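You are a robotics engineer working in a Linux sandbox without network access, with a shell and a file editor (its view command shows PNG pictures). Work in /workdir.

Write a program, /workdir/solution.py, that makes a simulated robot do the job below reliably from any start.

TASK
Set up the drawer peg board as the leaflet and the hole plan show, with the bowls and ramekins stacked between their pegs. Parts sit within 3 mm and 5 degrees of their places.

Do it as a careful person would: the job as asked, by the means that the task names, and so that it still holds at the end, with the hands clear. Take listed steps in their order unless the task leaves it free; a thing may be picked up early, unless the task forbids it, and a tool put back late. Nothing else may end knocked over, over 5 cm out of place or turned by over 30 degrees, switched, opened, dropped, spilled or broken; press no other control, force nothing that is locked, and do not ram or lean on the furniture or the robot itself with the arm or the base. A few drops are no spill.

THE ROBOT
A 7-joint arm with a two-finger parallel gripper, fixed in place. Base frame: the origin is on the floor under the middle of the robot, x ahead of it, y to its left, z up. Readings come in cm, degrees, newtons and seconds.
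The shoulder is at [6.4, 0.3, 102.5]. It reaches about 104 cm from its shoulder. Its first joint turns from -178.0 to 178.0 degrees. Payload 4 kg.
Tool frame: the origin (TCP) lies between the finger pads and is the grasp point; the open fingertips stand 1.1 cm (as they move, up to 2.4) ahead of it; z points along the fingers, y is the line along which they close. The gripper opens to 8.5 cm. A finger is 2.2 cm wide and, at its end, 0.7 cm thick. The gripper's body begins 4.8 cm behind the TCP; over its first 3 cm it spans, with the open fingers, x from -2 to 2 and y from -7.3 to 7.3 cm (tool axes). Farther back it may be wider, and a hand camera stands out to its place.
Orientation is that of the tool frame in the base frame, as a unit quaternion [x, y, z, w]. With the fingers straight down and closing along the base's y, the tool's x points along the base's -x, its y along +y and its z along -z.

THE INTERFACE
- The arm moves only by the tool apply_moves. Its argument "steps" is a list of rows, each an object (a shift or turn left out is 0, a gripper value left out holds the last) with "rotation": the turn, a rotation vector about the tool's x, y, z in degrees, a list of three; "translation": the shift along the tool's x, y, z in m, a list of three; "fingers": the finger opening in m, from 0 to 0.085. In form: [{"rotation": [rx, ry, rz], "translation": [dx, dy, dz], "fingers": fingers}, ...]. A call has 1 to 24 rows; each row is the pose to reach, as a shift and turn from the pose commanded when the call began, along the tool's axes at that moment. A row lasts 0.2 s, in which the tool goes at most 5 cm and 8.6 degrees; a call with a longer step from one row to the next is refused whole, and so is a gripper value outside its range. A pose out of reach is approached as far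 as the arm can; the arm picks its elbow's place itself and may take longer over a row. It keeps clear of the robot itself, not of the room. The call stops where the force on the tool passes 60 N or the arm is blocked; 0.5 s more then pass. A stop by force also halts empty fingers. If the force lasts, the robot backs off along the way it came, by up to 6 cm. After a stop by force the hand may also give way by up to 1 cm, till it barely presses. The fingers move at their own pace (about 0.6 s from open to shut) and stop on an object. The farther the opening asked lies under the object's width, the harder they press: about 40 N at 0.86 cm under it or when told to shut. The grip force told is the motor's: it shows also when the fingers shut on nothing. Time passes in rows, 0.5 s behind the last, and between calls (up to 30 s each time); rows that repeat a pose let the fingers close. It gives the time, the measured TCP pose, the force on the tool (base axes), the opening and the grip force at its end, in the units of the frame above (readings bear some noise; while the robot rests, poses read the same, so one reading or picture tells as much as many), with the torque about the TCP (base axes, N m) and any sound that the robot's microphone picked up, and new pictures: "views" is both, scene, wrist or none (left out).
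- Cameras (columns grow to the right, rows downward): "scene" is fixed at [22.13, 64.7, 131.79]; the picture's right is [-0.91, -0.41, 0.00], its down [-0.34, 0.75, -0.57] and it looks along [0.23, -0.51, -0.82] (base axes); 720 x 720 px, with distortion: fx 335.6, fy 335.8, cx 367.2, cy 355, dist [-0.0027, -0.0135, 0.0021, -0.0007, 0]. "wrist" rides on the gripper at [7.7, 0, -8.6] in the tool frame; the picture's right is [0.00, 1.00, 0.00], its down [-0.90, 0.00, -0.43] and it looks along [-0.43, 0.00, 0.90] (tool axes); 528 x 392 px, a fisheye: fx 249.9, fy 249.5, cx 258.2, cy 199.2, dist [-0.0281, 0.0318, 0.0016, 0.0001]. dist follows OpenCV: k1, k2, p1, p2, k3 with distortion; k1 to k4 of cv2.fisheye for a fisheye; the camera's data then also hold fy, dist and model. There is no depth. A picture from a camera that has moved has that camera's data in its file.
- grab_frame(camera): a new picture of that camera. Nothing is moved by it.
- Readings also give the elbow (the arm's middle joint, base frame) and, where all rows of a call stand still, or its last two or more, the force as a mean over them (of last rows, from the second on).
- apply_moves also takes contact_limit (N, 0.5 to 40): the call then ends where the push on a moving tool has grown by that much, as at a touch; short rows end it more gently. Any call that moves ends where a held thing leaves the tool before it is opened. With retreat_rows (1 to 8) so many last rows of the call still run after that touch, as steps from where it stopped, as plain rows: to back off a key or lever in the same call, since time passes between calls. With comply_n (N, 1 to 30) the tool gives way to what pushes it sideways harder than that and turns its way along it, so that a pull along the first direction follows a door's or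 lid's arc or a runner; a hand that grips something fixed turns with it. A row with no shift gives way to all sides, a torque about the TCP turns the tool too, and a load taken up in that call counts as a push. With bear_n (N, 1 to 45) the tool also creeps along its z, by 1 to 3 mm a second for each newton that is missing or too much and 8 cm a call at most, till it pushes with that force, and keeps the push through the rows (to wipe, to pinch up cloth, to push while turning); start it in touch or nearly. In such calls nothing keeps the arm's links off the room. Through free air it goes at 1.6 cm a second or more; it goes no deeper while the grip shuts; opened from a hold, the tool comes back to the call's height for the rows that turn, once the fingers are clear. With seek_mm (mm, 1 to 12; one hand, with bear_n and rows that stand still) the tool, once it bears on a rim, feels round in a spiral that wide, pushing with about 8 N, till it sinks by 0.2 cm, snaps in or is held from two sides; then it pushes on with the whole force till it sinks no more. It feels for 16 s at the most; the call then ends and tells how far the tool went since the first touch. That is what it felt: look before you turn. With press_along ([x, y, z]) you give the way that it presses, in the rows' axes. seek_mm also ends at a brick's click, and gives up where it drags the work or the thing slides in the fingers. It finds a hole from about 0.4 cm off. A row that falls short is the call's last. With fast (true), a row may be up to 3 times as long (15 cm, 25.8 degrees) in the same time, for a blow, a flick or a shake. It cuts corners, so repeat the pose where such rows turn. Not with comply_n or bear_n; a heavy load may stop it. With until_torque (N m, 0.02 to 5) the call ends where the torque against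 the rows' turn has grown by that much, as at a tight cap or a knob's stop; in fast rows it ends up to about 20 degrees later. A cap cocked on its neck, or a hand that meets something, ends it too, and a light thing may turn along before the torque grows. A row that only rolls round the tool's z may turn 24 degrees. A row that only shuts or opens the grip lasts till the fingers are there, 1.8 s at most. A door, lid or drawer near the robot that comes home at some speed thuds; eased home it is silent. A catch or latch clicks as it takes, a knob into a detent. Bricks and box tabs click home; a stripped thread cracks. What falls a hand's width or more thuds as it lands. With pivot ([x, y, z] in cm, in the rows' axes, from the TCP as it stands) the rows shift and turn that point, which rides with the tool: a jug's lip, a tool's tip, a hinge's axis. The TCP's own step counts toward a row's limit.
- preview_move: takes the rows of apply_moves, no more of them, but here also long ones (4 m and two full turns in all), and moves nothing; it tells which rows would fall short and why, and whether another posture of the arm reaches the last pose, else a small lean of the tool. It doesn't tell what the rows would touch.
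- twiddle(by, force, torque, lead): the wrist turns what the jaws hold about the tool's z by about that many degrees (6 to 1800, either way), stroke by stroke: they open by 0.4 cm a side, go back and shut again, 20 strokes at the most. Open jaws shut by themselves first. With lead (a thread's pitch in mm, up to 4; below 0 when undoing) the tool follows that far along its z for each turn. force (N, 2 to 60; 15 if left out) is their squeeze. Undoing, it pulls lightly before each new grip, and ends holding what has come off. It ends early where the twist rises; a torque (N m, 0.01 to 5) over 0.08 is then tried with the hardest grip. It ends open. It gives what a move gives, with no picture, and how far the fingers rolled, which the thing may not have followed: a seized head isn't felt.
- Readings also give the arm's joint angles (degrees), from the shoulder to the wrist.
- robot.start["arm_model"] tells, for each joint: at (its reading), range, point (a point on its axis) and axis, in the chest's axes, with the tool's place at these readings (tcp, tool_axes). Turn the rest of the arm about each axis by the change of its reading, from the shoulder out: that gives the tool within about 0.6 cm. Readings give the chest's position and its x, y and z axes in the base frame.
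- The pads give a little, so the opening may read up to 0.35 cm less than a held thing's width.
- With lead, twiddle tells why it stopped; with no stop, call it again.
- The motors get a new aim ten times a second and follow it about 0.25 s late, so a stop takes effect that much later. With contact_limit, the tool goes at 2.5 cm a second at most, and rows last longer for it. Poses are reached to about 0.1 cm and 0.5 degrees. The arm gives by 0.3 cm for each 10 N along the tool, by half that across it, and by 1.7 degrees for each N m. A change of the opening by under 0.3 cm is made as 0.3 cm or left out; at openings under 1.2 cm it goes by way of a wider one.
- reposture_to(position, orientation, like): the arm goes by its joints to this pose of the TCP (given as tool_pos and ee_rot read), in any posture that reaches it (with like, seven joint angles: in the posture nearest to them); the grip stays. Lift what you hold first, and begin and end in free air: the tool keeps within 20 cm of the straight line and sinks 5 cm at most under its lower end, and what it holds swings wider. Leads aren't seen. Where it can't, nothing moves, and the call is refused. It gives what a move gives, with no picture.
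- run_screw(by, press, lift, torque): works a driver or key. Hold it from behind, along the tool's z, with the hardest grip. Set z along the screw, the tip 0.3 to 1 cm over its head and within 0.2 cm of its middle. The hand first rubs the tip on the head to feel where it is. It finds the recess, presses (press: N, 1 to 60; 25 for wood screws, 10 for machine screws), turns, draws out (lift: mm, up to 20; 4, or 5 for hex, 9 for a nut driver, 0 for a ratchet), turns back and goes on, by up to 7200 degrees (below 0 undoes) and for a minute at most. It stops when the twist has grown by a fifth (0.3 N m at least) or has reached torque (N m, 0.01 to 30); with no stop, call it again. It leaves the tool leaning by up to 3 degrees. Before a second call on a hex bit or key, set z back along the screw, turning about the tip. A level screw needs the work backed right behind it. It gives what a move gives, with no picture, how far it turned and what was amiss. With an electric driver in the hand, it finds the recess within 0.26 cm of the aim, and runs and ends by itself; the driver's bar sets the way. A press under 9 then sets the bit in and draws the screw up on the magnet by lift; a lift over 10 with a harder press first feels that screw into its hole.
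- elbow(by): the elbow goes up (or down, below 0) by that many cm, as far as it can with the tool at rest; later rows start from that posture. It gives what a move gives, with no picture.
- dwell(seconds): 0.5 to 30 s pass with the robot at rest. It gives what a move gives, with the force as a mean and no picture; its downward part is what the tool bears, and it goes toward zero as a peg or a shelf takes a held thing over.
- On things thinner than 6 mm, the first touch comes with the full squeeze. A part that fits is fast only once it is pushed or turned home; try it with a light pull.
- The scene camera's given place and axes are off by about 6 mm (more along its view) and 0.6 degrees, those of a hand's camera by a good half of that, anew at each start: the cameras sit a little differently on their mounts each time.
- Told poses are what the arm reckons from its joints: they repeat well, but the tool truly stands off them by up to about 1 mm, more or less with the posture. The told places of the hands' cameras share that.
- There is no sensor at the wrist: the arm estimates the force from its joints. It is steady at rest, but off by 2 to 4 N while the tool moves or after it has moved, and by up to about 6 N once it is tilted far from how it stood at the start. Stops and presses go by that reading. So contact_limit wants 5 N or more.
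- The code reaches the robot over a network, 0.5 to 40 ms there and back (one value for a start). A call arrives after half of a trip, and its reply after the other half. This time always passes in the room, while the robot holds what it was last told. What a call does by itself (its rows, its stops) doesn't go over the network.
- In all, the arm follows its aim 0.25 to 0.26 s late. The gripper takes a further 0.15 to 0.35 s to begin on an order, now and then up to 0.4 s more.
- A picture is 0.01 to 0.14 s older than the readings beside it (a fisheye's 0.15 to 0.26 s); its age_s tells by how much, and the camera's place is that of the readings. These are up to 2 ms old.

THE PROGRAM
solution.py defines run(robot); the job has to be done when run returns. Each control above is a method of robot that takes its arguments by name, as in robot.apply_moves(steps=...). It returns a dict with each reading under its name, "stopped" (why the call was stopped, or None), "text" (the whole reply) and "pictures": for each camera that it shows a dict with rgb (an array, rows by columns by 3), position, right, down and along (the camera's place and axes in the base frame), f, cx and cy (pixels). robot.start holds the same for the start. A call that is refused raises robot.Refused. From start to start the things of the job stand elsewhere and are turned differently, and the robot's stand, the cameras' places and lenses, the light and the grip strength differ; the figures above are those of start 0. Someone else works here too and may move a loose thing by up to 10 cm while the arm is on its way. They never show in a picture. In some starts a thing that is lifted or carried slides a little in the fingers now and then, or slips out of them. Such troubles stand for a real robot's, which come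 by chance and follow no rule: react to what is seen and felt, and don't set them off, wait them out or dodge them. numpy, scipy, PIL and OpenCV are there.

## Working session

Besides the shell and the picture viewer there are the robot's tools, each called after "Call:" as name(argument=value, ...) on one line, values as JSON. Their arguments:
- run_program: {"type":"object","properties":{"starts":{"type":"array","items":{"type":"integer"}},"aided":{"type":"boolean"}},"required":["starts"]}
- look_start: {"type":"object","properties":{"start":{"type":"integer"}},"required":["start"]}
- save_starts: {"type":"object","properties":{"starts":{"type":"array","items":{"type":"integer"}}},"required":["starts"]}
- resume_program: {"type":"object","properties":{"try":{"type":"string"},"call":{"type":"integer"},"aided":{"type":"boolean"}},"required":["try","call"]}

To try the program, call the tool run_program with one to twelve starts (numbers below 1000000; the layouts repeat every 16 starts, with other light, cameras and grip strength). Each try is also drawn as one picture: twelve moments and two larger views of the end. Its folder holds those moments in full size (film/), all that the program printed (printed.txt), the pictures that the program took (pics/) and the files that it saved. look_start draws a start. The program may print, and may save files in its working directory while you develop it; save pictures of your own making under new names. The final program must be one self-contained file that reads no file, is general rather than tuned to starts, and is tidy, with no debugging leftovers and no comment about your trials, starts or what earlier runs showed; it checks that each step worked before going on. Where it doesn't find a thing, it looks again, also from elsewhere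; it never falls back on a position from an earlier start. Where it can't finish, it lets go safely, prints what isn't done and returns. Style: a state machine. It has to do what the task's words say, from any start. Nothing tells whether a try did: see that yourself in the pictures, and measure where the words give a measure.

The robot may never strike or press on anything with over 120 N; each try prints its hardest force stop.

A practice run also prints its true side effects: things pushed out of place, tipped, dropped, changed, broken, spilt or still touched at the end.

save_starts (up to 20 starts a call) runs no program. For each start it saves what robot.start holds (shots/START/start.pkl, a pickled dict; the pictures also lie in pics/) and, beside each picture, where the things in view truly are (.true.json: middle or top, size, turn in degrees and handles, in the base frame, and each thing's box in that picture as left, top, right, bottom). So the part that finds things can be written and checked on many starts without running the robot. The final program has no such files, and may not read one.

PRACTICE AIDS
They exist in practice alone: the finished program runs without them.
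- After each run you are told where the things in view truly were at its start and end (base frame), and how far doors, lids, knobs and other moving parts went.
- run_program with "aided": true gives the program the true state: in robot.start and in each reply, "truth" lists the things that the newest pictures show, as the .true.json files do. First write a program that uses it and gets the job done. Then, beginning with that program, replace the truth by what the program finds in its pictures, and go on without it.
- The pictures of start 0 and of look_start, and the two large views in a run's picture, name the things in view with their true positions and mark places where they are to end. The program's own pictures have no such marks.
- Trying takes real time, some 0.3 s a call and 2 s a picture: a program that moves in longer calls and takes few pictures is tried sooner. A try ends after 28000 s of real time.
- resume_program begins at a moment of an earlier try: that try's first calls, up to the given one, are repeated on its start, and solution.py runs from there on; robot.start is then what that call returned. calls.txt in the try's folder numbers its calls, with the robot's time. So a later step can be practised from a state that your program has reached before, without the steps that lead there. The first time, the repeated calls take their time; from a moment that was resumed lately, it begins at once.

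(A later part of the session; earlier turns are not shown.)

```bash
cd /workdir; wc -l src/*; cat src/80_job.py
```

```text
   191 src/10_geometry.py
   117 src/20_board.py
    56 src/25_hand.py
    48 src/30_colour.py
   211 src/35_parts.py
    86 src/40_find.py
    24 src/45_stereo.py
   159 src/48_survey.py
   139 src/50_arm.py
   156 src/60_room.py
   296 src/70_plan.py
   701 src/80_job.py
  2184 total


# The state machine

class State(Enum):
    FIND_BOARD = auto()
    CALIBRATE = auto()
    SURVEY = auto()
    CHOOSE = auto()
    EXAMINE = auto()
    APPROACH = auto()
    RAKE = auto()
    GRASP = auto()
    CARRY = auto()
    LOCATE = auto()
    PROBE = auto()
    INSERT = auto()
    SET_DOWN = auto()
    RELEASE = auto()
    CHECK_PEG = auto()
    CHECK_DISH = auto()
    NUDGE = auto()
    RECOVER = auto()
    GIVE_UP = auto()
    LET_GO = auto()
    PARK = auto()
    DONE = auto()


HELD_OPENING = {PEG: (1.5, 2.4), BLUE: (0.2, 0.66), TEAL: (0.2, 0.66), RAMEKIN: (4.8, 5.9)}
CALIBRATION_STOPS = [((0, -3, 22), 0, 20, 0), ((4, -3, 14), 90, 0, 0), ((0, -3, 14), 0, 0, 25), ((-4, -3, 14), -90, 0, 0),
                     ((0, -3, 14), 0, 0, -25), ((-26, -10, 23), 0, 10, 0), ((24, -10, 23), 0, 10, 0)]
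SURVEY_STOPS = [(-11, -15, 0), (-38, -17, 10), (-33, -6, 30), (0, -4, 35), (31, -6, 30), (33, -12, 10), (11, -15, 0)]
SEARCH_STOPS = [(16, -9), (10, 1), (4, -10), (-4, 0), (-10, -10), (-17, -2)]
PECKS = 0.13 * np.array([(0, 0), (0, 0), (0, 0), (1, 0), (-1, 0), (0, 1), (0, -1), (2, 0), (-2, 0)])
SLANTED_PECKS = 0.18 * np.array([(0, 0), (1, 0), (-1, 0), (2, 0), (-2, 0), (0.5, 0.8), (0.5, -0.8), (3, 0), (4, 0)])
MOST_SETBACKS = 40
MOST_MISSES = {PEG: len(PECKS), BLUE: 3, TEAL: 3, RAMEKIN: 3}
MOST_NUDGES = 4
NEST_DROP = 0.5
NUDGE_FROM = 0.15


class Job:
    """The state machine. Each state is the method of its name, and returns the next state."""

    def __init__(self, robot):
        self.robot = robot
        self.arm = Arm(robot)
        self.room = self.planner = None
        self.mount, self.grey = np.zeros(6), np.ones(3)
        self.slot = self.goal = self.part = self.held = self.stance = None
        self.examined, self.close_views = [], []
        self.checked, self.nudges = {}, Counter()
        self.report = []  # dbg
        self.surveyed = self.trusted = self.probed = self.located = False
        self.surveys = self.fruitless = self.setbacks = self.misses = 0

    def run(self):
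        state = State.FIND_BOARD
        while state is not State.DONE:
            self.robot.tag = state.name; dbg("##", state.name, (self.slot[0].name, self.slot[1]) if self.slot else "")  # dbg
            try:
                state = getattr(self, state.name.lower())()
            except (Halted, ValueError, self.robot.Refused) as trouble:
                say("   halted:", repr(trouble)); dbg(traceback.format_exc()[-400:] if isinstance(trouble, ValueError) else "")  # dbg
                after = {State.GIVE_UP: State.LET_GO, State.LET_GO: State.PARK, State.PARK: State.DONE}
                state = after.get(state) or self.setback(State.RECOVER)

    def setback(self, state):
        """Counts a step that did not work, and gives up when there have been too many."""
        self.setbacks += 1
        say("   setback", self.robot.tag, self.slot and (self.slot[0].name, self.slot[1]), "->", state.name, "call", len(self.robot.log) - 1)  # dbg
        return state if self.setbacks <= MOST_SETBACKS else State.GIVE_UP

    def missed(self, state):
        """Counts a failed attempt with the part in hand; after too many, that part is laid aside."""
        self.misses += 1
        return self.setback(state)

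    # Looking and moving

    def view(self):
        arm = self.arm
        view = View(arm.reply["pictures"]["wrist"], self.mount)
        return paint(mask_hand(view, arm.position, arm.axes, arm.opening), self.grey)

    def home(self):
        outward = self.arm.azimuth(self.room.board.centre)
        return np.array([*(self.arm.shoulder + 42 * turn("z", outward)[:, 0])[:2], self.room.table + 32]), hand_axes(outward)

    def straighten(self):
        """Goes to the home pose, in the posture with the elbow up."""
        arm, (position, axes) = self.arm, self.home()
        path = self.planner.path(position, axes, self.held)
        if arm.can_follow(path):
            arm.go(*path)
        elif arm.aim[2] < position[2] - 4:
            inward = unit((position - arm.aim) * [1, 1, 0])
            arm.go(path[0], (np.array([*(arm.aim + 6 * inward)[:2], position[2] - 4]), arm.aim_axes))
        if arm.flipped():
            arm.go((position, axes))
            arm.unflip()
        arm.repose(position, axes)

    def travel(self, position, axes):
        """Goes to a pose clear of everything, and gives the view from there."""
        arm = self.arm
        path = self.planner.path(position, axes, self.held)
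        if arm.flipped() or not arm.can_follow(path):
            self.straighten()
            path = self.planner.path(position, axes, self.held)
            if not arm.can_follow(path):
                raise Halted("the pose is out of reach")
        arm.go(*path, picture=True)
        return self.view()

    def look_from(self, position, axes):
        self.arm.go((position, axes), picture=True)
        return self.view()

    def holds(self):
        low, high = HELD_OPENING[self.held.kind]
        return low < self.arm.opening < high

    def load(self):
        return self.held.carried(self.arm.position, self.arm.axes)

    def track_board(self, *views):
        """Measures the board anew; tells whether it is still about where it was."""
        room = self.room
        views = [without(view, room.parts() + ([self.load()] if self.held else [])) for view in views]
        sights = [(view, *measure_holes(view, room.board)) for view in views]
        holes = np.concatenate([holes for _, holes, _ in sights])
        expected = sum(view.at(view.clear, room.board.point(DOTS))[1].sum() for view in views)
        if len(holes) >= 6 and np.ptp(GRID[holes], axis=0)[:2].min() > 0:
            _, board, misfit = fit_mount(sights, room.board, self.mount)
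            dbg("   board", len(holes), expected, board.centre - room.board.centre, board.yaw - room.board.yaw, misfit)  # dbg
            if misfit > 1.0 or flat_distance(board.centre, room.board.centre) > 0.5:
                return False
            if len(holes) >= 12:
                room.board = board
        return len(holes) >= 0.3 * expected - 2

    def locate_board(self, views):
        """Finds the board again in views from above, wherever it has got to; tells whether it did."""
        room = self.room
        boards = [room.board] + [found[0] for view in views if (found := find_board(view, room.board.centre, 32, 12))]
        sights = [[(view, *measure_holes(view, board)) for view in views] for board in boards]
        counts = [sum(len(holes) for _, holes, _ in seen) for seen in sights]
        best = 0 if max(counts) <= counts[0] + len(views) else int(np.argmax(counts))
        if counts[best] < 15:
            return False
        _, room.board, misfit = fit_mount(sights[best], boards[best], self.mount)
        return misfit < 1.5

    def slanted(self):
        """Whether the camera sees the held peg from the side, rather than along its length."""
        return abs(self.held.up[0]) > 0.45

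    def measure_peg(self, view):
        """Measures how the held peg has moved in the fingers; tells whether it could be seen.

        From the side a picture shows the peg's slide but hardly its swing; along its length it is the other way round.
        """
        arm, load, slanted = self.arm, self.load(), self.slanted()
        grip = arm.position + 1.2 * arm.axes[:, 2]
        steps = np.linspace(-1, 1, 57)[:, None]
        slide, swing = (1.4, 0.0) if slanted else (0.0, 14.0)
        turns = Rotation.from_rotvec(np.radians(swing) * steps * arm.axes[:, 1])
        tops, ups = grip + turns.apply(load.top - grip) + slide * steps * load.up, turns.apply(load.up)
        best = (peg_clearness(view, tops, ups) - 0.056 * np.abs(steps[:, 0])).argmax()
        frame = np.column_stack([np.cross(arm.axes[:, 1], -load.up), arm.axes[:, 1], -load.up])
        fitted = fit_part([view], Part(PEG, tops[best], ups[best]), (0, 0.1, slide / 5, 1, swing / 5, 0), frame, grip, 0.2)
        dbg("   load", (fitted.top - load.top) @ arm.axes, np.degrees(np.cross(load.up, fitted.up)) @ arm.axes, fitted.shares, "top", fitted.top, "lean", fitted.lean, truth_near(arm.reply, fitted))  # dbg
        if fitted.share > 0.45:
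            self.held = fitted.within(arm.position, arm.axes)
        return fitted.share > 0.45

    def measure_dish(self, view):
        """Measures how far the held dish has slid down between the pads. A bowl droops as it slides."""
        arm, load = self.arm, self.load()
        view = without(view, [part for part in self.room.parts() if part.kind is load.kind])
        if load.kind is RAMEKIN:
            fitted = fit_part([view], load, (0, 0, 0.5, 0, 0, 0))
        else:
            pivot = pinch_point(self.held, -self.held.top * [0, 1, 0]) - 5.7 * unit(self.held.top * [0, 1, 0])
            fitted = fit_part([view], load, (0, 0, 0, 2, 0, 0), arm.axes, arm.position + arm.axes @ pivot)
        dbg("   load", (fitted.top - load.top), fitted.shares, "top", fitted.top, "lean", fitted.lean, truth_near(arm.reply, fitted))  # dbg
        if fitted.share > 0.4 and fitted.top[2] < load.top[2] - 0.15:
            say("   slid", self.slot[0].name, round(load.top[2] - fitted.top[2], 2), len(self.robot.log) - 1)  # dbg
            self.held = fitted.within(arm.position, arm.axes)

    def find_again(self, view):
        """The chosen part as this view shows it, near where it was; or None."""
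        part, axes = self.part, self.room.board.axes
        if part.askew:
            self.close_views.append(view)
            views = [without(view, self.others()) for view in self.close_views]
            fitted = fit_part(views[-1:], fit_fallen(views, part, self.room), (0.2, 0.2, 0, 0, 0, 0))
            return fitted if fitted.share > 0.4 else None
        if part.kind is PEG:
            guesses = standing_pegs(view, part.top, axes, (1.7, 1.7))
        else:
            guesses = [fit_part([view], Part(part.kind, part.top), LEVEL)]
            if guesses[0].share < 0.6:
                others = [other for other in self.others() if other.kind is part.kind]
                guesses = [dish for dish in upright_dishes(view, part.kind, part.top, axes, (12, 12))
                           if all(flat_distance(dish.top, other.top) > part.kind.radius for other in others)]
        guesses = [guess for guess in guesses if guess.share > 0.55]
        return min(guesses, key=lambda guess: flat_distance(guess.top, part.top), default=None)

    def others(self):
        return [part for part in self.room.parts() if part is not self.part]

    def update_part(self, part):
        self.room.loose = [other for other in self.room.loose if other is not self.part] + [part]
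        if any(other is self.part for other in self.examined):
            self.examined.append(part)
        self.part = part

    def destination(self, part):
        """The place for which this part is wanted now; None if it is only in the way."""
        return self.room.place_of(*self.slot) if part.kind is self.slot[0] else None

    def plan_grasp(self):
        """A grasp of the chosen part that leads to its place, or else to a rest from which that can be reached."""
        place = self.destination(self.part)
        grasp = place and self.planner.direct(self.part, place)
        if grasp:
            return grasp
        for goal, grasp in product((place, None), self.planner.grasps(self.part, direct=False)[:3]):
            if self.planner.relay(self.part.within(grasp.position, grasp.axes), grasp.axes, goal, self.part):
                return grasp
        return None

    def push_pin(self, spot):
        """Brings the held peg's pin over a spot on the board and pushes it down; tells how deep it got.

        A firm touch swings the peg in the fingers. Where the camera would not see that, the touch is made gently.
        """
        arm, tip = self.arm, self.held.foot - PIN * self.held.up

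        def offset():
            return arm.position + arm.axes @ tip - spot

        touched = arm.bring(tip, spot + 1.0 * UP, 8)
        for height in (0.4, 0.25):
            touched = touched or arm.bring(tip, spot + height * UP, 8, 0.15)
            if np.hypot(*offset()[:2]) < 0.06:
                break
        before = offset()  # dbg
        if self.slanted() and not touched:
            touched = arm.feel(-(0.45 + offset()[2]) * UP, 7, 0.05)
        if not touched:
            arm.feel(-(PIN + 0.35 + offset()[2]) * UP, 10, 0.15)
        dbg("   insert from", before, "to", offset(), touched)  # dbg
        return -offset()[2]

    def draw_pin(self, depth):
        """Lifts the pin off the solid board. The depth at which it met the board tells how the peg has slid."""
        self.held = Part(PEG, self.held.top + min(depth - 0.03, 0.25) * self.held.up, self.held.up)
        self.arm.shift(2.5 * UP, step=1.0)

    # States

    def find_board(self):
        """Finds the board in the scene camera, if need be with the arm out of the way, or in the hand's camera."""
        arm = self.arm
        ahead = np.array([40.0, 20.0, arm.shoulder[2] - 27])
        arm.shift(max(6.0, arm.shoulder[2] + 4 - arm.aim[2]) * UP)
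        for outward in (None, -20, 20, 60, 90):
            if outward is None:
                pictures = self.robot.grab_frame(camera="scene")["pictures"]
            else:
                arm.repose(arm.shoulder + turn("z", outward) @ [44, 0, 6], hand_axes(outward, 25))
                arm.go((arm.aim, arm.aim_axes), picture=True)
                pictures = {**self.robot.grab_frame(camera="scene")["pictures"], **arm.reply["pictures"]}
            for picture in pictures.values():
                found = find_board(View(picture), ahead, 75)
                if found:
                    self.room = Room(found[0])
                    camera = pictures.get("wrist") or self.robot.grab_frame(camera="wrist")["pictures"]["wrist"]
                    self.planner = Planner(arm, self.room, (camera["position"] - arm.position) @ arm.axes)
                    return State.CALIBRATE
        return State.GIVE_UP

    def calibrate(self):
        """Looks at the board's holes from many sides, to learn how the hand's camera really sits."""
        arm, board = self.arm, self.room.board
        arm.fingers = WIDE
        arm.repose(*self.home())
        views, most = [], 0
        for local, facing, pitch, roll in CALIBRATION_STOPS:
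            position = board.point(local)
            axes = hand_axes(arm.azimuth(position) + facing, pitch, roll)
            while arm.joints_for(position, axes) is None and flat_distance(position, arm.shoulder) > 40:
                position = position - unit((position - arm.shoulder) * [1, 1, 0])
            views.append(self.look_from(position, axes))
< truncated lines 313-439 >
...aim, 8):
                self.planner.failed.append(self.stance)
                break
            view = self.look_from(arm.aim, arm.aim_axes)
        arm.go((hover, self.stance.axes), step=2.0)
        return self.setback(State.CHOOSE if part else State.SURVEY)

    def rake(self):
        """Rolls a lying peg, between the open fingers, away from the step against which it lies."""
        arm, stance = self.arm, self.stance
        if any(arm.bring(np.zeros(3), stop, 7, 0.2) for stop in self.planner.raking_stops(stance)):
            self.planner.failed.append(stance._replace(position=stance.position + stance.rake))
            arm.go((self.planner.hover(stance._replace(position=arm.aim)), stance.axes), step=2.0)
            return self.setback(State.SURVEY)
        self.update_part(Part(PEG, self.part.top + stance.rake, self.part.up))
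        self.stance = stance._replace(position=stance.position + stance.rake, rake=np.zeros(3))
        say("   raked", stance.rake @ self.room.board.axes)  # dbg
        return State.GRASP

    def grasp(self):
        """Feels its way round the part, shuts the fingers, lifts it and measures how it sits."""
        arm, stance, room = self.arm, self.stance, self.room
        touched = np.linalg.norm(stance.position - arm.aim) > 4.2 and arm.feel(stance.position - 3.7 * stance.way - arm.aim, 8)
        touched = touched or arm.bring(np.zeros(3), stance.position, 8)
        if not touched or np.linalg.norm(arm.position - stance.position) < 0.35:
            self.held = centred(self.part.within(arm.position, arm.axes))
            arm.grip(0.0)
        if self.held is None or not self.holds():
            self.held = None
            self.planner.failed.append(stance)
            arm.grip(stance.opening)
            arm.go((stance.position - 3 * stance.way, stance.axes), (self.planner.hover(stance), stance.axes))
            return self.setback(State.SURVEY)
        room.loose = [part for part in room.loose if part is not self.part]
        self.goal, self.misses, self.located, self.probed = None, 0, False, self.part.lean < 45
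        self.trusted = self.part.kind is PEG or not self.part.askew and self.part.foot[2] < room.board.centre[2] + 0.2
        arm.shift(1.5 * (self.part.up if self.part.lean < 45 else UP), step=1.0)
        arm.go((self.planner.hover(stance._replace(position=arm.aim), self.held), arm.aim_axes))
        return State.CARRY

    def carry(self):
        """Takes the part above its place. One that cannot go there as it is held is taken above a rest instead."""
        arm, planner = self.arm, self.planner
        place = self.destination(self.held)
        self.goal, self.stance = None, place and planner.placing(self.held, place, arm.aim_axes)
        if not self.stance or not self.trusted or self.misses >= MOST_MISSES[place.kind]:
            self.goal = (place and planner.relay(self.held, arm.aim_axes, place)
                         or planner.relay(self.held, arm.aim_axes, None, vacated=[self.part]))
        if not self.stance and not self.goal:
            self.goal = self.part
        if self.goal:
            self.stance = planner.placing(self.held, self.goal, arm.aim_axes)
            say("   relay to", self.room.board.local(self.goal.middle))  # dbg
        if not self.stance:
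            return State.GIVE_UP
        view = self.travel(planner.hover(self.stance, self.held), self.stance.axes)
        if self.goal is None and not self.track_board(view) and not self.located:
            return self.setback(State.LOCATE)
        if self.held.kind is PEG:
            self.measure_peg(view)
            return State.SET_DOWN if self.goal else State.INSERT if self.probed else State.PROBE
        self.measure_dish(view)
        if self.trusted and self.goal is None and self.held.kind in BOWLS and pinch_depth(self.held) < PINCH_DEPTH - 0.5:
            self.trusted = False
            return self.setback(State.CARRY)
        return State.SET_DOWN

    def locate(self):
        """With a part in hand: looks for the board from above, when it did not show where it was."""
        room = self.room
        views = [without(self.travel(*self.planner.vantage(room.board.point([u, -10, 36]), 0)), [self.load()]) for u in (-8, 8)]
        self.located = self.locate_board(views)
        return State.CARRY if self.located else self.setback(State.LOCATE)

    def probe(self):
        """Taps a peg that has lain on the solid board beside its hole; the height tells whether the pin is at that end."""
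        arm, room = self.arm, self.room
        stance = self.planner.stance_for(self.held, room.place_of(*self.slot), arm.aim_axes)
        cloud = np.concatenate([self.planner.hand(arm.opening), self.held.surface()])
        cloud = cloud @ stance.axes.T + stance.position + PIN * UP
        spot = room.board.hole(self.slot[1]) + max(circle(UP, 8), key=lambda way: room.clearance(cloud + way))
        arm.go((arm.aim, stance.axes))
        depth = self.push_pin(spot)
        say("   probed", round(depth, 2))  # dbg
        self.probed = True
        if depth < PIN / 2:
            self.draw_pin(depth)
            return State.INSERT
        self.held = self.held.inverted()
        arm.go((self.planner.hover(stance, self.held), stance.axes), step=2.0)
        return self.setback(State.CARRY)

    def insert(self):
        """Looks at peg and hole from close by, lines the pin up and pushes it home."""
        arm, planner = self.arm, self.planner
        for _ in range(3):
            stance = planner.stance_for(self.held, self.room.place_of(*self.slot), arm.aim_axes)
            if flat_distance(stance.position, arm.aim) > 1.0:
                arm.go((planner.hover(stance, self.held), stance.axes))
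            view = self.look_from(stance.position + 4.2 * UP, stance.axes)
            if not self.track_board(view) and not self.located:
                arm.go((planner.hover(stance, self.held), stance.axes))
                return self.setback(State.LOCATE)
            if self.measure_peg(view) and self.load().lean < 1.5:
                break
        beside = unit(arm.axes[:, 1] * [1, 1, 0])
        peck = (SLANTED_PECKS if self.slanted() else PECKS)[self.misses % len(PECKS)] @ [np.cross(UP, beside), beside]
        depth = self.push_pin(self.room.board.hole(self.slot[1]) + peck)
        if self.slanted() and depth > PIN / 2: say("   in at peck", self.misses, "pitch", round(np.degrees(np.arcsin(-self.held.up[0]))))  # dbg
        if depth > PIN / 2:
            return State.RELEASE
        say("   miss depth", round(depth, 2))  # dbg
        self.draw_pin(depth)
        self.located = False
        return self.missed(State.CARRY if self.misses + 1 == MOST_MISSES[PEG] else State.INSERT)

    def set_down(self):
        """Lowers a dish on its stack, or any part on its rest, until it is borne.

        In a nest the outer finger would meet the lower bowl's lip first. There the bowl is let go a little above its
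        seat, and a little beyond it, since it swings toward the hand as it sinks.
        """
        arm, planner, held = self.arm, self.planner, self.held
        goal = self.goal or self.room.place_of(*self.slot)
        self.stance = stance = planner.stance_for(held, goal, arm.aim_axes)
        lower = self.checked.get((held.kind, self.slot[1] - 1)) if self.goal is None else None
        aim = goal.top - 0.1 * UP
        if lower and held.kind in BOWLS:
            drop = max(0.15, NEST_DROP - 1.9 * (PINCH_DEPTH - pinch_depth(held)))
            aim = goal.top + drop * (UP + 0.59 * unit(stance.way * [1, 1, 0]))
        elif lower:
            aim = aim + self.misses / 2 * (lower.top - goal.top) * [1, 1, 0]
        arm.go((planner.hover(stance, held), stance.axes))
        touched = arm.bring(held.top, goal.top + 2.2 * UP, 7)
        for height in (0.9, 0.4, 0.0):
            touched = touched or arm.bring(held.top, aim + height * UP, 6, 0.15)
        gap = self.load().top - aim
        dbg("   set down at", gap @ self.room.board.axes, touched, "way", unit(stance.way * [1, 1, 1e-6]) @ self.room.board.axes)  # dbg
        if gap[2] < (0.45 if lower else 1.0) or self.misses > MOST_MISSES[held.kind] + 2:
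            return State.RELEASE
        if gap[2] > 1.0:
            self.planner.failed.append(stance)
        arm.go((planner.hover(stance, held), stance.axes), step=2.0)
        return self.missed(State.CARRY)

    def release(self):
        """Lets go and draws back."""
        arm, room, (kind, slot) = self.arm, self.room, self.slot
        part = self.goal or room.place_of(kind, slot)
        stance = self.planner.stance_for(self.held, part, arm.aim_axes)._replace(position=arm.position)
        self.held = None
        arm.grip(stance.opening)
        arm.shift(-3 * stance.way, step=1.2)
        if self.goal:
            room.loose.append(part)
        elif kind is PEG:
            room.seated.add(slot)
        else:
            room.stacked[kind] += 1
        hover = self.planner.hover(stance)
        arm.go((np.array([*hover[:2], max(hover[2], part.top[2] + 5.5)]), arm.aim_axes), picture=kind is PEG)
        if self.goal:
            return self.setback(State.SURVEY if self.misses else State.CHOOSE)
        return State.CHECK_PEG if kind is PEG else State.CHECK_DISH

    def check_peg(self):
        """Makes sure that the peg stands upright and all the way down in its hole."""
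        place = self.room.place_of(*self.slot)
        seen = fit_part([self.view()], place, (0.3, 0.3, 0.3, 1, 1, 0))
        dbg("   placed", self.slot[1], (seen.top - place.top) @ self.room.board.axes, seen.lean, seen.shares.mean(0), truth_near(self.arm.reply, seen))  # dbg
        if seen.share < 0.5 or np.linalg.norm(seen.top - place.top) > 0.5:
            self.room.seated.discard(self.slot[1])
            return self.setback(State.SURVEY)
        return State.CHOOSE

    def check_dish(self):
        """Measures the top dish of a stack from two sides. It is nudged if a little off, and taken again if cocked."""
        room, (kind, level) = self.room, self.slot
        above = np.array([*room.place_of(kind, level).top[:2], room.ceiling() + 14.5])
        views = [self.travel(*self.planner.vantage(above, 15, aside)) for aside in (-5, 5)]
        self.track_board(*views)
        place = room.place_of(kind, level)
        taller = [part for part in room.parts() if part.top[2] > place.top[2] + 1.0]
        seen = fit_part([without(view, taller) for view in views], place, (0.7, 0.7, 0.5, 0, 0, 0))
        dbg("   placed", level, (seen.top - place.top) @ room.board.axes, seen.shares.mean(0), truth_near(self.arm.reply, seen))  # dbg
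        self.report.append(f"{kind.name[0]}{level}:" + ",".join(f"{100 * x:.0f}" for x in (seen.top - place.top) @ room.board.axes))  # dbg
        if seen.share < 0.5 and not self.surveyed or abs(seen.top[2] - place.top[2]) > 0.8 and not self.surveyed:
            return self.setback(State.SURVEY)
        off = flat_distance(seen.top, place.top)
        if seen.share < 0.5 or seen.top[2] - place.top[2] > 0.25 or off > 0.8:
            room.stacked[kind] -= 1
            room.loose.append(seen)
            return self.setback(State.CHOOSE)
        self.part = Part(kind, [*seen.top[:2], place.top[2]])
        if off > (0.26 if kind is RAMEKIN and level else NUDGE_FROM) and self.nudges[self.slot] < MOST_NUDGES:
            return State.NUDGE
        self.checked[self.slot] = self.part
        return State.CHOOSE

    def nudge(self):
        """Pushes the top dish of a stack toward its place, with one pad against the rim."""
        arm = self.arm
        self.nudges[self.slot] += 1
        plan = self.planner.nudge(self.part, self.room.place_of(*self.slot), 0.05 * (self.nudges[self.slot] - 1))
        if plan is None:
            self.nudges[self.slot] = MOST_NUDGES
            return self.setback(State.CHECK_DISH)
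        self.stance, push = plan
        arm.fingers = self.stance.opening
        self.travel(self.planner.hover(self.stance), self.stance.axes)
        tcp = np.zeros(3)
        touched = arm.bring(tcp, self.stance.position + 1.0 * UP, 7) or arm.bring(tcp, self.stance.position, 7, 0.25)
        for _ in range(3):
            short = (self.stance.position + push - arm.position) @ unit(push)
            if not touched and short > 0.03:
                touched = arm.feel(0.85 * short * unit(push), 7, 0.08)
        dbg("   nudged", push @ self.room.board.axes, "short", (self.stance.position + push - arm.position) @ unit(push), touched)  # dbg
        arm.go((self.stance.position, self.stance.axes), (self.planner.hover(self.stance), self.stance.axes), step=1.5)
        if touched:
            self.planner.failed.append(self.stance)
        return State.CHECK_DISH

    def recover(self):
        """After a move that was cut short: rises, and goes on with the part in hand or with a new survey."""
        arm = self.arm
        if self.room is None:
            return State.FIND_BOARD
        slipped = self.held and not self.holds()
        if slipped:
            self.held = None
        elif self.stance:
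            self.planner.failed.append(self.stance)
        self.stance = None
        here = Stance(arm.aim, arm.aim_axes, max(arm.opening, 0.0), -UP)
        arm.go((self.planner.hover(here, self.held), arm.aim_axes), step=2.0)
        if not slipped:
            self.straighten()
        if self.held:
            self.misses += 1
            return State.CARRY
        return State.SURVEY if self.surveys else State.CALIBRATE

    def give_up(self):
        """Takes what the hand still holds above a free spot."""
        if not self.held or not self.holds():
            self.held = None
            return State.PARK
        rest = self.planner.relay(self.held, self.arm.aim_axes, None)
        if rest:
            stance = self.planner.placing(self.held, rest, self.arm.aim_axes)
            self.travel(self.planner.hover(stance, self.held), stance.axes)
        return State.LET_GO

    def let_go(self):
        """Lowers the held part until something bears it, and opens the fingers."""
        arm = self.arm
        arm.feel((self.room.table - self.load().surface()[:, 2].min()) * UP, 6)
        arm.grip(LET_GO[self.held.kind])
        self.held = None
        arm.shift(10 * UP, step=2.0)
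        return State.PARK

    def park(self):
        """Takes the hand out of the way and tells how the job stands."""
        if self.room is None:
            print("Not done: the peg board was not found.")
            return State.DONE
        for k in range(0, len(self.report), 10): say(*self.report[k:k + 10])  # dbg
        undone = [f"peg in {slot}" if kind is PEG else f"{kind.name} {slot + 1}" for kind, slot in self.room.missing()]
        print("Not done: " + ", ".join(undone) + "." if undone else "The peg board is set up.")
        self.arm.go(*self.planner.path(*self.home(), self.held))
        return State.DONE


def run(robot):
    Job(robot).run()
```

```bash
cd /workdir; ls runs/039_start411/pics | grep png | tail -75 | tr '\n' ' '; echo; cat tmp/lib.py; cat tmp/t98.py; cat runs/039_start411/pics/$(ls runs/039_start411/pics | grep json | tail -30 | head -1)
```

```text
518_wrist.png 520_wrist.png 527_wrist.png 529_wrist.png 531_wrist.png 533_wrist.png 539_wrist.png 550_wrist.png 552_wrist.png 554_wrist.png 561_wrist.png 563_wrist.png 565_wrist.png 567_wrist.png 574_wrist.png 584_wrist.png 586_wrist.png 588_wrist.png 590_wrist.png 598_wrist.png 608_wrist.png 610_wrist.png 616_wrist.png 627_wrist.png 629_wrist.png 631_wrist.png 633_wrist.png 642_wrist.png 650_wrist.png 659_wrist.png 671_wrist.png 678_wrist.png 686_wrist.png 693_wrist.png 704_wrist.png 706_wrist.png 707_wrist.png 709_wrist.png 711_wrist.png 713_wrist.png 714_wrist.png 716_wrist.png 717_wrist.png 719_wrist.png 720_wrist.png 722_wrist.png 724_wrist.png 726_wrist.png 728_wrist.png 730_wrist.png 732_wrist.png 734_wrist.png 736_wrist.png 738_wrist.png 744_wrist.png 755_wrist.png 757_wrist.png 759_wrist.png 761_wrist.png 762_wrist.png 764_wrist.png 765_wrist.png 767_wrist.png 768_wrist.png 770_wrist.png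 771_wrist.png 773_wrist.png 774_wrist.png 776_wrist.png 778_wrist.png 780_wrist.png 782_wrist.png 784_wrist.png 786_wrist.png 788_wrist.png 
import glob,pickle,json,time
for _f in sorted(glob.glob('/workdir/src/*.py')): exec(compile(open(_f).read(),_f,'exec'))
np.set_printoptions(precision=2, suppress=True, linewidth=180)
def shot(s): return pickle.load(open(f'/workdir/shots/{s}/start.pkl','rb'))
def truth(s): return json.load(open(f'/workdir/shots/{s}/pics/000_scene.true.json'))['things']
def true_board(s):
    b=truth(s)[0]; B=Board(b['centre'][:2]+[75.5],b['yaw']); return Board(B.point([0,.25,0]),B.yaw)
def rlog(r): return pickle.load(open(glob.glob(f'/workdir/runs/{r}/log.pkl')[0],'rb'))
def calib(shots,board):
    obs=[]
    for pic in shots:
        v=View(pic); b=find_board(v,board.centre,30)[0]; i,uv=measure_holes(v,b); obs.append((v,i,uv))
    def f(x):
        b=Board(board.centre+x[6:9],board.yaw+x[9]); out=[]
        for v,i,uv in obs:
            v.set_mount(x[:6]); out.append((v.project(b.point(DOTS[i]))-uv).ravel())
        return np.concatenate(out)
    r=least_squares(f,np.zeros(10),loss='soft_l1',f_scale=0.3)
    print('cal',np.degrees(r.x[:3]),r.x[3:],np.sqrt((r.fun**2).mean()),[len(o[1]) for o in obs])
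    return r.x[:6],Board(board.centre+r.x[6:9],board.yaw+r.x[9])
def wview(d,mount,g):
    v=View(d['pictures']['wrist'],mount); R=Rotation.from_quat(d['ee_rot']).as_matrix()
    return paint(mask_hand(v,np.array(d['tool_pos']),R,d['opening']),g)
import re
def dbg(*a): pass
say=print
def rmount(r):
    t=[l for l in open(glob.glob(f'/workdir/runs/{r}/log.txt')[0]) if l.startswith('MOUNT')][-1]
    m,c,y=[json.loads(x) for x in re.findall(r'\[.*?\]',t)]
    return np.array(m),Board(c,y[0])

def draw(v,parts,s=2):
    im=cv2.resize((255*(v.rgb/255)**0.7).astype(np.uint8)[...,::-1],None,fx=s,fy=s,interpolation=cv2.INTER_CUBIC)
    cs,_=cv2.findContours(cv2.resize(v.clear,None,fx=s,fy=s,interpolation=cv2.INTER_NEAREST),cv2.RETR_LIST,cv2.CHAIN_APPROX_NONE); cv2.drawContours(im,cs,-1,(255,0,255),1)
    for part in parts:
        for p in outline(v,part)[0]: cv2.circle(im,tuple(np.round((p+.5)*s-.5).astype(int).tolist()),1,(0,255,0),-1)
    return im
def crop(v,parts,pt,r=60,s=3):
    im=cv2.copyMakeBorder(draw(v,parts,s),r*s,r*s,r*s,r*s,cv2.BORDER_CONSTANT); x,y=np.clip(np.round(v.project(pt)).astype(int),0,[527,391])*s
    return im[y:y+2*r*s,x:x+2*r*s].copy()
def grid(ims,cols,f='tmp/z.png'):
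    ims=list(ims)
    while len(ims)%cols: ims.append(ims[0]*0)
    cv2.imwrite(f,np.vstack([np.hstack(ims[i:i+cols]) for i in range(0,len(ims),cols)]))
def oldcal(r):
    L=rlog(r); s=int(r.split('start')[1]); pics=[d['pictures']['wrist'] for t,d in L if t=='cal' and d.get('pictures')]
    m,B=calib(pics,true_board(s)); return L,m,B,table_grey(View(pics[0],m),B)
def pose(d): return np.array(d['tool_pos']),Rotation.from_quat(d['ee_rot']).as_matrix()
def load_run(r):
    L=rlog(r); m,B=rmount(r); k=[i for i,(t,d) in enumerate(L) if t=='CALIBRATE' and d.get('pictures')][0]
    g=table_grey(View(L[k][1]['pictures']['wrist'],m),B)
    return L,m,B,g,(lambda i:wview(L[i][1],m,g))
def mkjob(s):
    d=pickle.load(open('/workdir/tmp/rooms.pkl','rb'))[s]
    class Rb: start=d['start']; log=[0]; tag=''
    j=Job(Rb); room=j.room=Room(Board(d['c'],d['y'])); K={k.name:k for k in (PEG,BLUE,TEAL,RAMEKIN)}
    room.loose=[Part(K[n],t) for n,t in d['loose']]; room.note_rack([p for p in room.loose if p.kind is PEG])
    room.clutter=None if d['clutter'] is None else cKDTree(d['clutter']); room.note_bounds(j.arm.shoulder)
    j.planner=Planner(j.arm,room,d['cam']); return j
def unpack(s,D):
    p=dict(s['pic']); p['rgb']=cv2.imdecode(p['rgb'],1)
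    return wview(dict(s,pictures=dict(wrist=p)),D['m'],D['g'])
def surveys(r):
    D=pickle.load(open(f'/workdir/data/{r}.pkl','rb'))
    for G in D['groups']:
        if G['tag']=='SURVEY': yield D,G
def stocked(r,D,G):
    import os
    f=f"/workdir/data/room_{r}_{G['call']}.pkl"; views=[unpack(s,D) for s in G['shots'][:18]]
    K={k.name:k for k in (PEG,BLUE,TEAL,RAMEKIN)}
    if not os.path.exists(f):
        j=Job.__new__(Job); j.room=room=Room(Board(D['c'],D['y'])); j.mount=D['m']
        j.locate_board(best_views(views[:12],Part(BLUE,room.board.centre))); take_stock(views[:12],room)
        pairs=[(2,3),(4,5),(6,7),(8,9)] ; 
        P=[(a,a+1) for a in range(11) if abs(np.linalg.norm(views[a].place-views[a+1].place)-5)<0.3]
        raised=np.concatenate([raised_points(views[a],views[b],room.table) for a,b in P])
        pickle.dump(dict(c=room.board.centre,y=room.board.yaw,seated=room.seated,stacked={k.name:n for k,n in room.stacked.items()},loose=[(p.kind.name,p.top,p.up) for p in room.loose],raised=raised),open(f,'wb'))
    S=pickle.load(open(f,'rb')); room=Room(Board(S['c'],S['y'])); room.seated=S['seated']; room.stacked={K[k]:n for k,n in S['stacked'].items()}; room.loose=[Part(K[n],t,u) for n,t,u in S['loose']]
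    return views,room,S['raised']
def picview(r,n,m=np.zeros(6),g=None,opening=8.5):
    p=json.load(open(f'/workdir/runs/{r}/pics/{n:03d}_wrist.json')); p['rgb']=cv2.imread(f'/workdir/runs/{r}/pics/{n:03d}_wrist.png')[...,::-1]
    v=View(p,m)
    if g is None: return v
    C=np.array([[0,1,0],[-.9026,0,-.4305],[-.4305,0,.9026]]).T; R=v.told_axes@C.T
    return paint(mask_hand(v,v.told_place-R@[7.7,0,-8.6],R,opening),g)
def picnums(r): return sorted(int(f.split('/')[-1].split('_')[0]) for f in glob.glob(f'/workdir/runs/{r}/pics/*_wrist.png'))
def piccal(r):
    vs=[picview(r,n) for n in picnums(r)[1:8]]; B=max([f for v in vs[:2] if (f:=find_board(v,np.array([40,20,75.5]),75))],key=lambda f:f[1])[0]
    for _ in range(2): m,B,mis=fit_mount([(v,*measure_holes(v,B)) for v in vs],B)
    print('cal misfit',mis); return m,B,table_grey(vs[0],B)
import sys
exec(open('/workdir/tmp/lib.py').read())
ims=[]
for r in sys.argv[1:]:
    N=picnums(r); m,B,g=piccal(r)
    j=Job.__new__(Job); j.room=room=Room(B); j.mount=m
    room.seated=set(PEG_HOLES); room.stacked={k:c for k,(c,_) in STACKS.items()}
    vs=[picview(r,n,m,g,3.0) for n in N[-6:]]; j.locate_board(vs); B=room.board; out=''
    for kind,(c,_) in STACKS.items():
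        place=room.dish_at(kind,c-1); near=best_views(vs,place,4)
        taller=[p for p in room.parts() if p.top[2]>place.top[2]+1]
        f=fit_part([without(v,taller) for v in near],place,(.7,.7,.5,5,5,0))
        out+=f" {kind.name[0]} off {np.round((f.top-place.top)@B.axes,2)} lean {f.lean:.1f} sh {f.share:.2f};"
    print(r,out)
    v=vs[-1]; ims.append(crop(v,[],B.point([4,0,3]),130,2))
grid(ims,3)
{"position": [50.43, 41.78, 110.55], "right": [0.6882, -0.7256, -0.005], "down": [-0.6547, -0.6239, 0.4267], "along": [-0.3127, -0.2904, -0.9044], "f": 249.9, "cx": 258.2, "cy": 199.2, "fy": 249.5, "dist": [-0.0281, 0.0318, 0.0016, 0.0001], "model": "fisheye", "age_s": 0.227}
```

```bash
cd /workdir; sed -n 268,405p src/80_job.py
```

```text
        """Finds the board in the scene camera, if need be with the arm out of the way, or in the hand's camera."""
        arm = self.arm
        ahead = np.array([40.0, 20.0, arm.shoulder[2] - 27])
        arm.shift(max(6.0, arm.shoulder[2] + 4 - arm.aim[2]) * UP)
        for outward in (None, -20, 20, 60, 90):
            if outward is None:
                pictures = self.robot.grab_frame(camera="scene")["pictures"]
            else:
                arm.repose(arm.shoulder + turn("z", outward) @ [44, 0, 6], hand_axes(outward, 25))
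                arm.go((arm.aim, arm.aim_axes), picture=True)
                pictures = {**self.robot.grab_frame(camera="scene")["pictures"], **arm.reply["pictures"]}
            for picture in pictures.values():
                found = find_board(View(picture), ahead, 75)
                if found:
                    self.room = Room(found[0])
                    camera = pictures.get("wrist") or self.robot.grab_frame(camera="wrist")["pictures"]["wrist"]
                    self.planner = Planner(arm, self.room, (camera["position"] - arm.position) @ arm.axes)
                    return State.CALIBRATE
        return State.GIVE_UP

    def calibrate(self):
        """Looks at the board's holes from many sides, to learn how the hand's camera really sits."""
        arm, board = self.arm, self.room.board
        arm.fingers = WIDE
        arm.repose(*self.home())
        views, most = [], 0
        for local, facing, pitch, roll in CALIBRATION_STOPS:
            position = board.point(local)
            axes = hand_axes(arm.azimuth(position) + facing, pitch, roll)
            while arm.joints_for(position, axes) is None and flat_distance(position, arm.shoulder) > 40:
                position = position - unit((position - arm.shoulder) * [1, 1, 0])
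            views.append(self.look_from(position, axes))
            found = find_board(views[-1], board.centre, 30)
            if found and found[1] > most:
                board, most = found
            if not most:
                return self.setback(State.FIND_BOARD)
        for _ in range(2):
            sights = [(view, *measure_holes(view, board)) for view in views]
            if sum(len(holes) >= 10 for _, holes, _ in sights) < 5:
                return self.setback(State.FIND_BOARD)
            self.mount, board, misfit = fit_mount(sights, board)
        dbg("cal", np.degrees(self.mount[:3]), self.mount[3:], misfit); dbg("MOUNT", self.mount.tolist(), board.centre.tolist(), [board.yaw])  # dbg
        if misfit > 0.7:
            return self.setback(State.CALIBRATE)
        self.room.board, self.grey = board, table_grey(views[0], board)
        return State.SURVEY

    def survey(self):
        """Looks over the whole table, each time from slightly other places, and takes stock."""
        if self.surveys > MOST_SETBACKS:
            return State.GIVE_UP
        arm, room = self.arm, self.room
        arm.fingers = WIDE
        jitter = [(0, 0, 0), (6, 4, -3), (-6, -3, -3), (0, 7, 2)][self.surveys % 4]
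        self.surveys += 1
        views, raised = [], []
        for u, v, pitch in SURVEY_STOPS:
            point = room.board.point(np.add([u, v, 33], jitter))
            views.append(self.travel(*self.planner.vantage(point, pitch, -2.5 * (pitch > 5))))
            if pitch > 5:
                views.append(self.look_from(arm.aim + 5 * arm.aim_axes[:, 1], arm.aim_axes))
                raised.append(raised_points(*views[-2:], room.table))
        if not self.locate_board(best_views(views, Part(BLUE, room.board.centre))):
            return self.setback(State.SURVEY)
        take_stock(views, room)
        in_rack = [part for part in room.loose if part.kind is PEG and room.plate().beside(part.top) > 0]
        if room.rack is None and len(in_rack) >= 3:
            room.note_rack(in_rack)
        room.note_clutter(np.concatenate(raised))
        if room.ground is None:
            room.note_bounds(arm.shoulder)
            room.backdrop, _ = brown_map([without(view, room.parts()) for view in views], room.raster)
        elif room.lost_pegs() > 0:
            for u, v in SEARCH_STOPS:
                views.append(self.travel(*self.planner.vantage(room.board.point(np.add([u, v, 27], jitter)), 15)))
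            for search in (leaning_pegs, fallen_pegs):
                room.note_pegs(search(views, room))
        self.surveyed, self.checked = True, {}
        dbg("survey: seated", len(room.seated), "stacked", list(room.stacked.values()), "loose", "".join(p.kind.name[0].upper() if p.lean < 30 else p.kind.name[0] for p in room.loose))  # dbg
        for p in room.loose: dbg("    ", p.kind.name, room.board.local(p.top), round(p.lean), p.shares.mean(1))  # dbg
        return State.CHOOSE

    def choose(self):
        """Picks the next step of the leaflet and a part for it, fallen ones first; or else a part that is in the way.

        Work ends only on a survey that finds nothing to do.
        """
        room = self.room
        for kind, count in room.stacked.items():
            if count and (kind, count - 1) not in self.checked:
                self.slot = kind, count - 1
                return State.CHECK_DISH
        missing = room.missing()
        if not missing:
            return State.PARK if self.surveyed else State.SURVEY
        holes = [slot for slot in missing if slot[0] is PEG]
        self.slot = holes[self.fruitless % len(holes)] if holes else missing[0]
        place = room.place_of(*self.slot)
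        origin = place.top if place.kind is PEG else self.arm.shoulder
        parts = sorted(room.loose, key=lambda part: (not room.on_board(part), not part.askew, flat_distance(part.top, origin)))
        in_the_way = [part for part in parts if part.distance(place.surface()).min() < 0.3]
        wanted = [part for part in parts if part.kind is place.kind]
        crowded = np.concatenate([part.surface() for part in [place, *wanted] if part is place or part.askew])
        hindering = [part for part in parts if part.kind is not place.kind and part.distance(crowded).min() < 5
                     and (part.kind is not PEG or part.askew)]
        for self.part in in_the_way or room.covering(room.loose) + wanted + hindering:
            if self.part.askew and not any(other is self.part for other in self.examined):
                return State.EXAMINE
            self.stance = self.plan_grasp()
            if self.stance:
                self.fruitless = 0
                return State.APPROACH
        self.fruitless += 1
        return self.setback(State.SURVEY) if self.fruitless < 5 else State.GIVE_UP

    def examine(self):
        """Looks closely, from two sides, at a part that has fallen."""
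        room, part, self.arm.fingers = self.room, self.part, WIDE
        above = np.array([*part.middle[:2], room.ceiling() + 14])
        above += np.clip(beyond(room.airspace, above) + 7, 0, 12) * unit((room.board.point([0, -12, 0]) - above) * [1, 1, 0])
        self.close_views = [self.travel(*self.planner.vantage(above, 20, aside)) for aside in (-5, 5)]
        views = [without(view, self.others()) for view in self.close_views]
        if part.kind is PEG and part.lean > 45:
            part = settle_lying(views, part.middle, heading(part.up))
            ways = [fit_fallen(views, way, room) for way in (part, part.inverted())]
            marks = [np.nansum([pin_contrast(view, way) for view in self.close_views]) + 2 * way.shares[:, :2].mean()
                     for way in ways]
            part = ways[int(np.argmax(marks))]
            dbg("   ends", marks, [w.shares.mean(0) for w in ways], [[pin_contrast(v, w) for v in self.close_views] for w in ways])  # dbg
        else:
            part = fit_fallen(views, part, room)
        say("   examined", self.room.board.local(part.middle), round(part.lean), round(heading(-part.up) - self.room.board.yaw), part.share, truth_near(self.arm.reply, part))  # dbg
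        if part.share < 0.5:
            room.phantoms.append(self.part.middle)
            room.loose = [other for other in room.loose if other is not self.part]
            return self.setback(State.CHOOSE)
        self.examined.append(self.part)
```

```bash
cd /workdir; cat > tmp/t120.py <<'E'
import cv2,glob,numpy as np,sys
r=sys.argv[1]; lo,hi=int(sys.argv[2]),int(sys.argv[3])
ims=[]
for f in sorted(glob.glob(f'/workdir/runs/{r}/pics/*_wrist.png')):
    n=int(f.split('/')[-1].split('_')[0])
    if lo<=n<=hi:
        im=cv2.resize(cv2.imread(f),(330,245),interpolation=cv2.INTER_AREA); cv2.putText(im,str(n),(4,18),0,0.6,(0,255,255),2); ims.append(im)
while len(ims)%6: ims.append(ims[0]*0)
cv2.imwrite('/workdir/tmp/z.png',np.vstack([np.hstack(ims[i:i+6]) for i in range(0,len(ims),6)]))
E
python3 tmp/t120.py 039_start411 527 706
```

```text
(no output)
```

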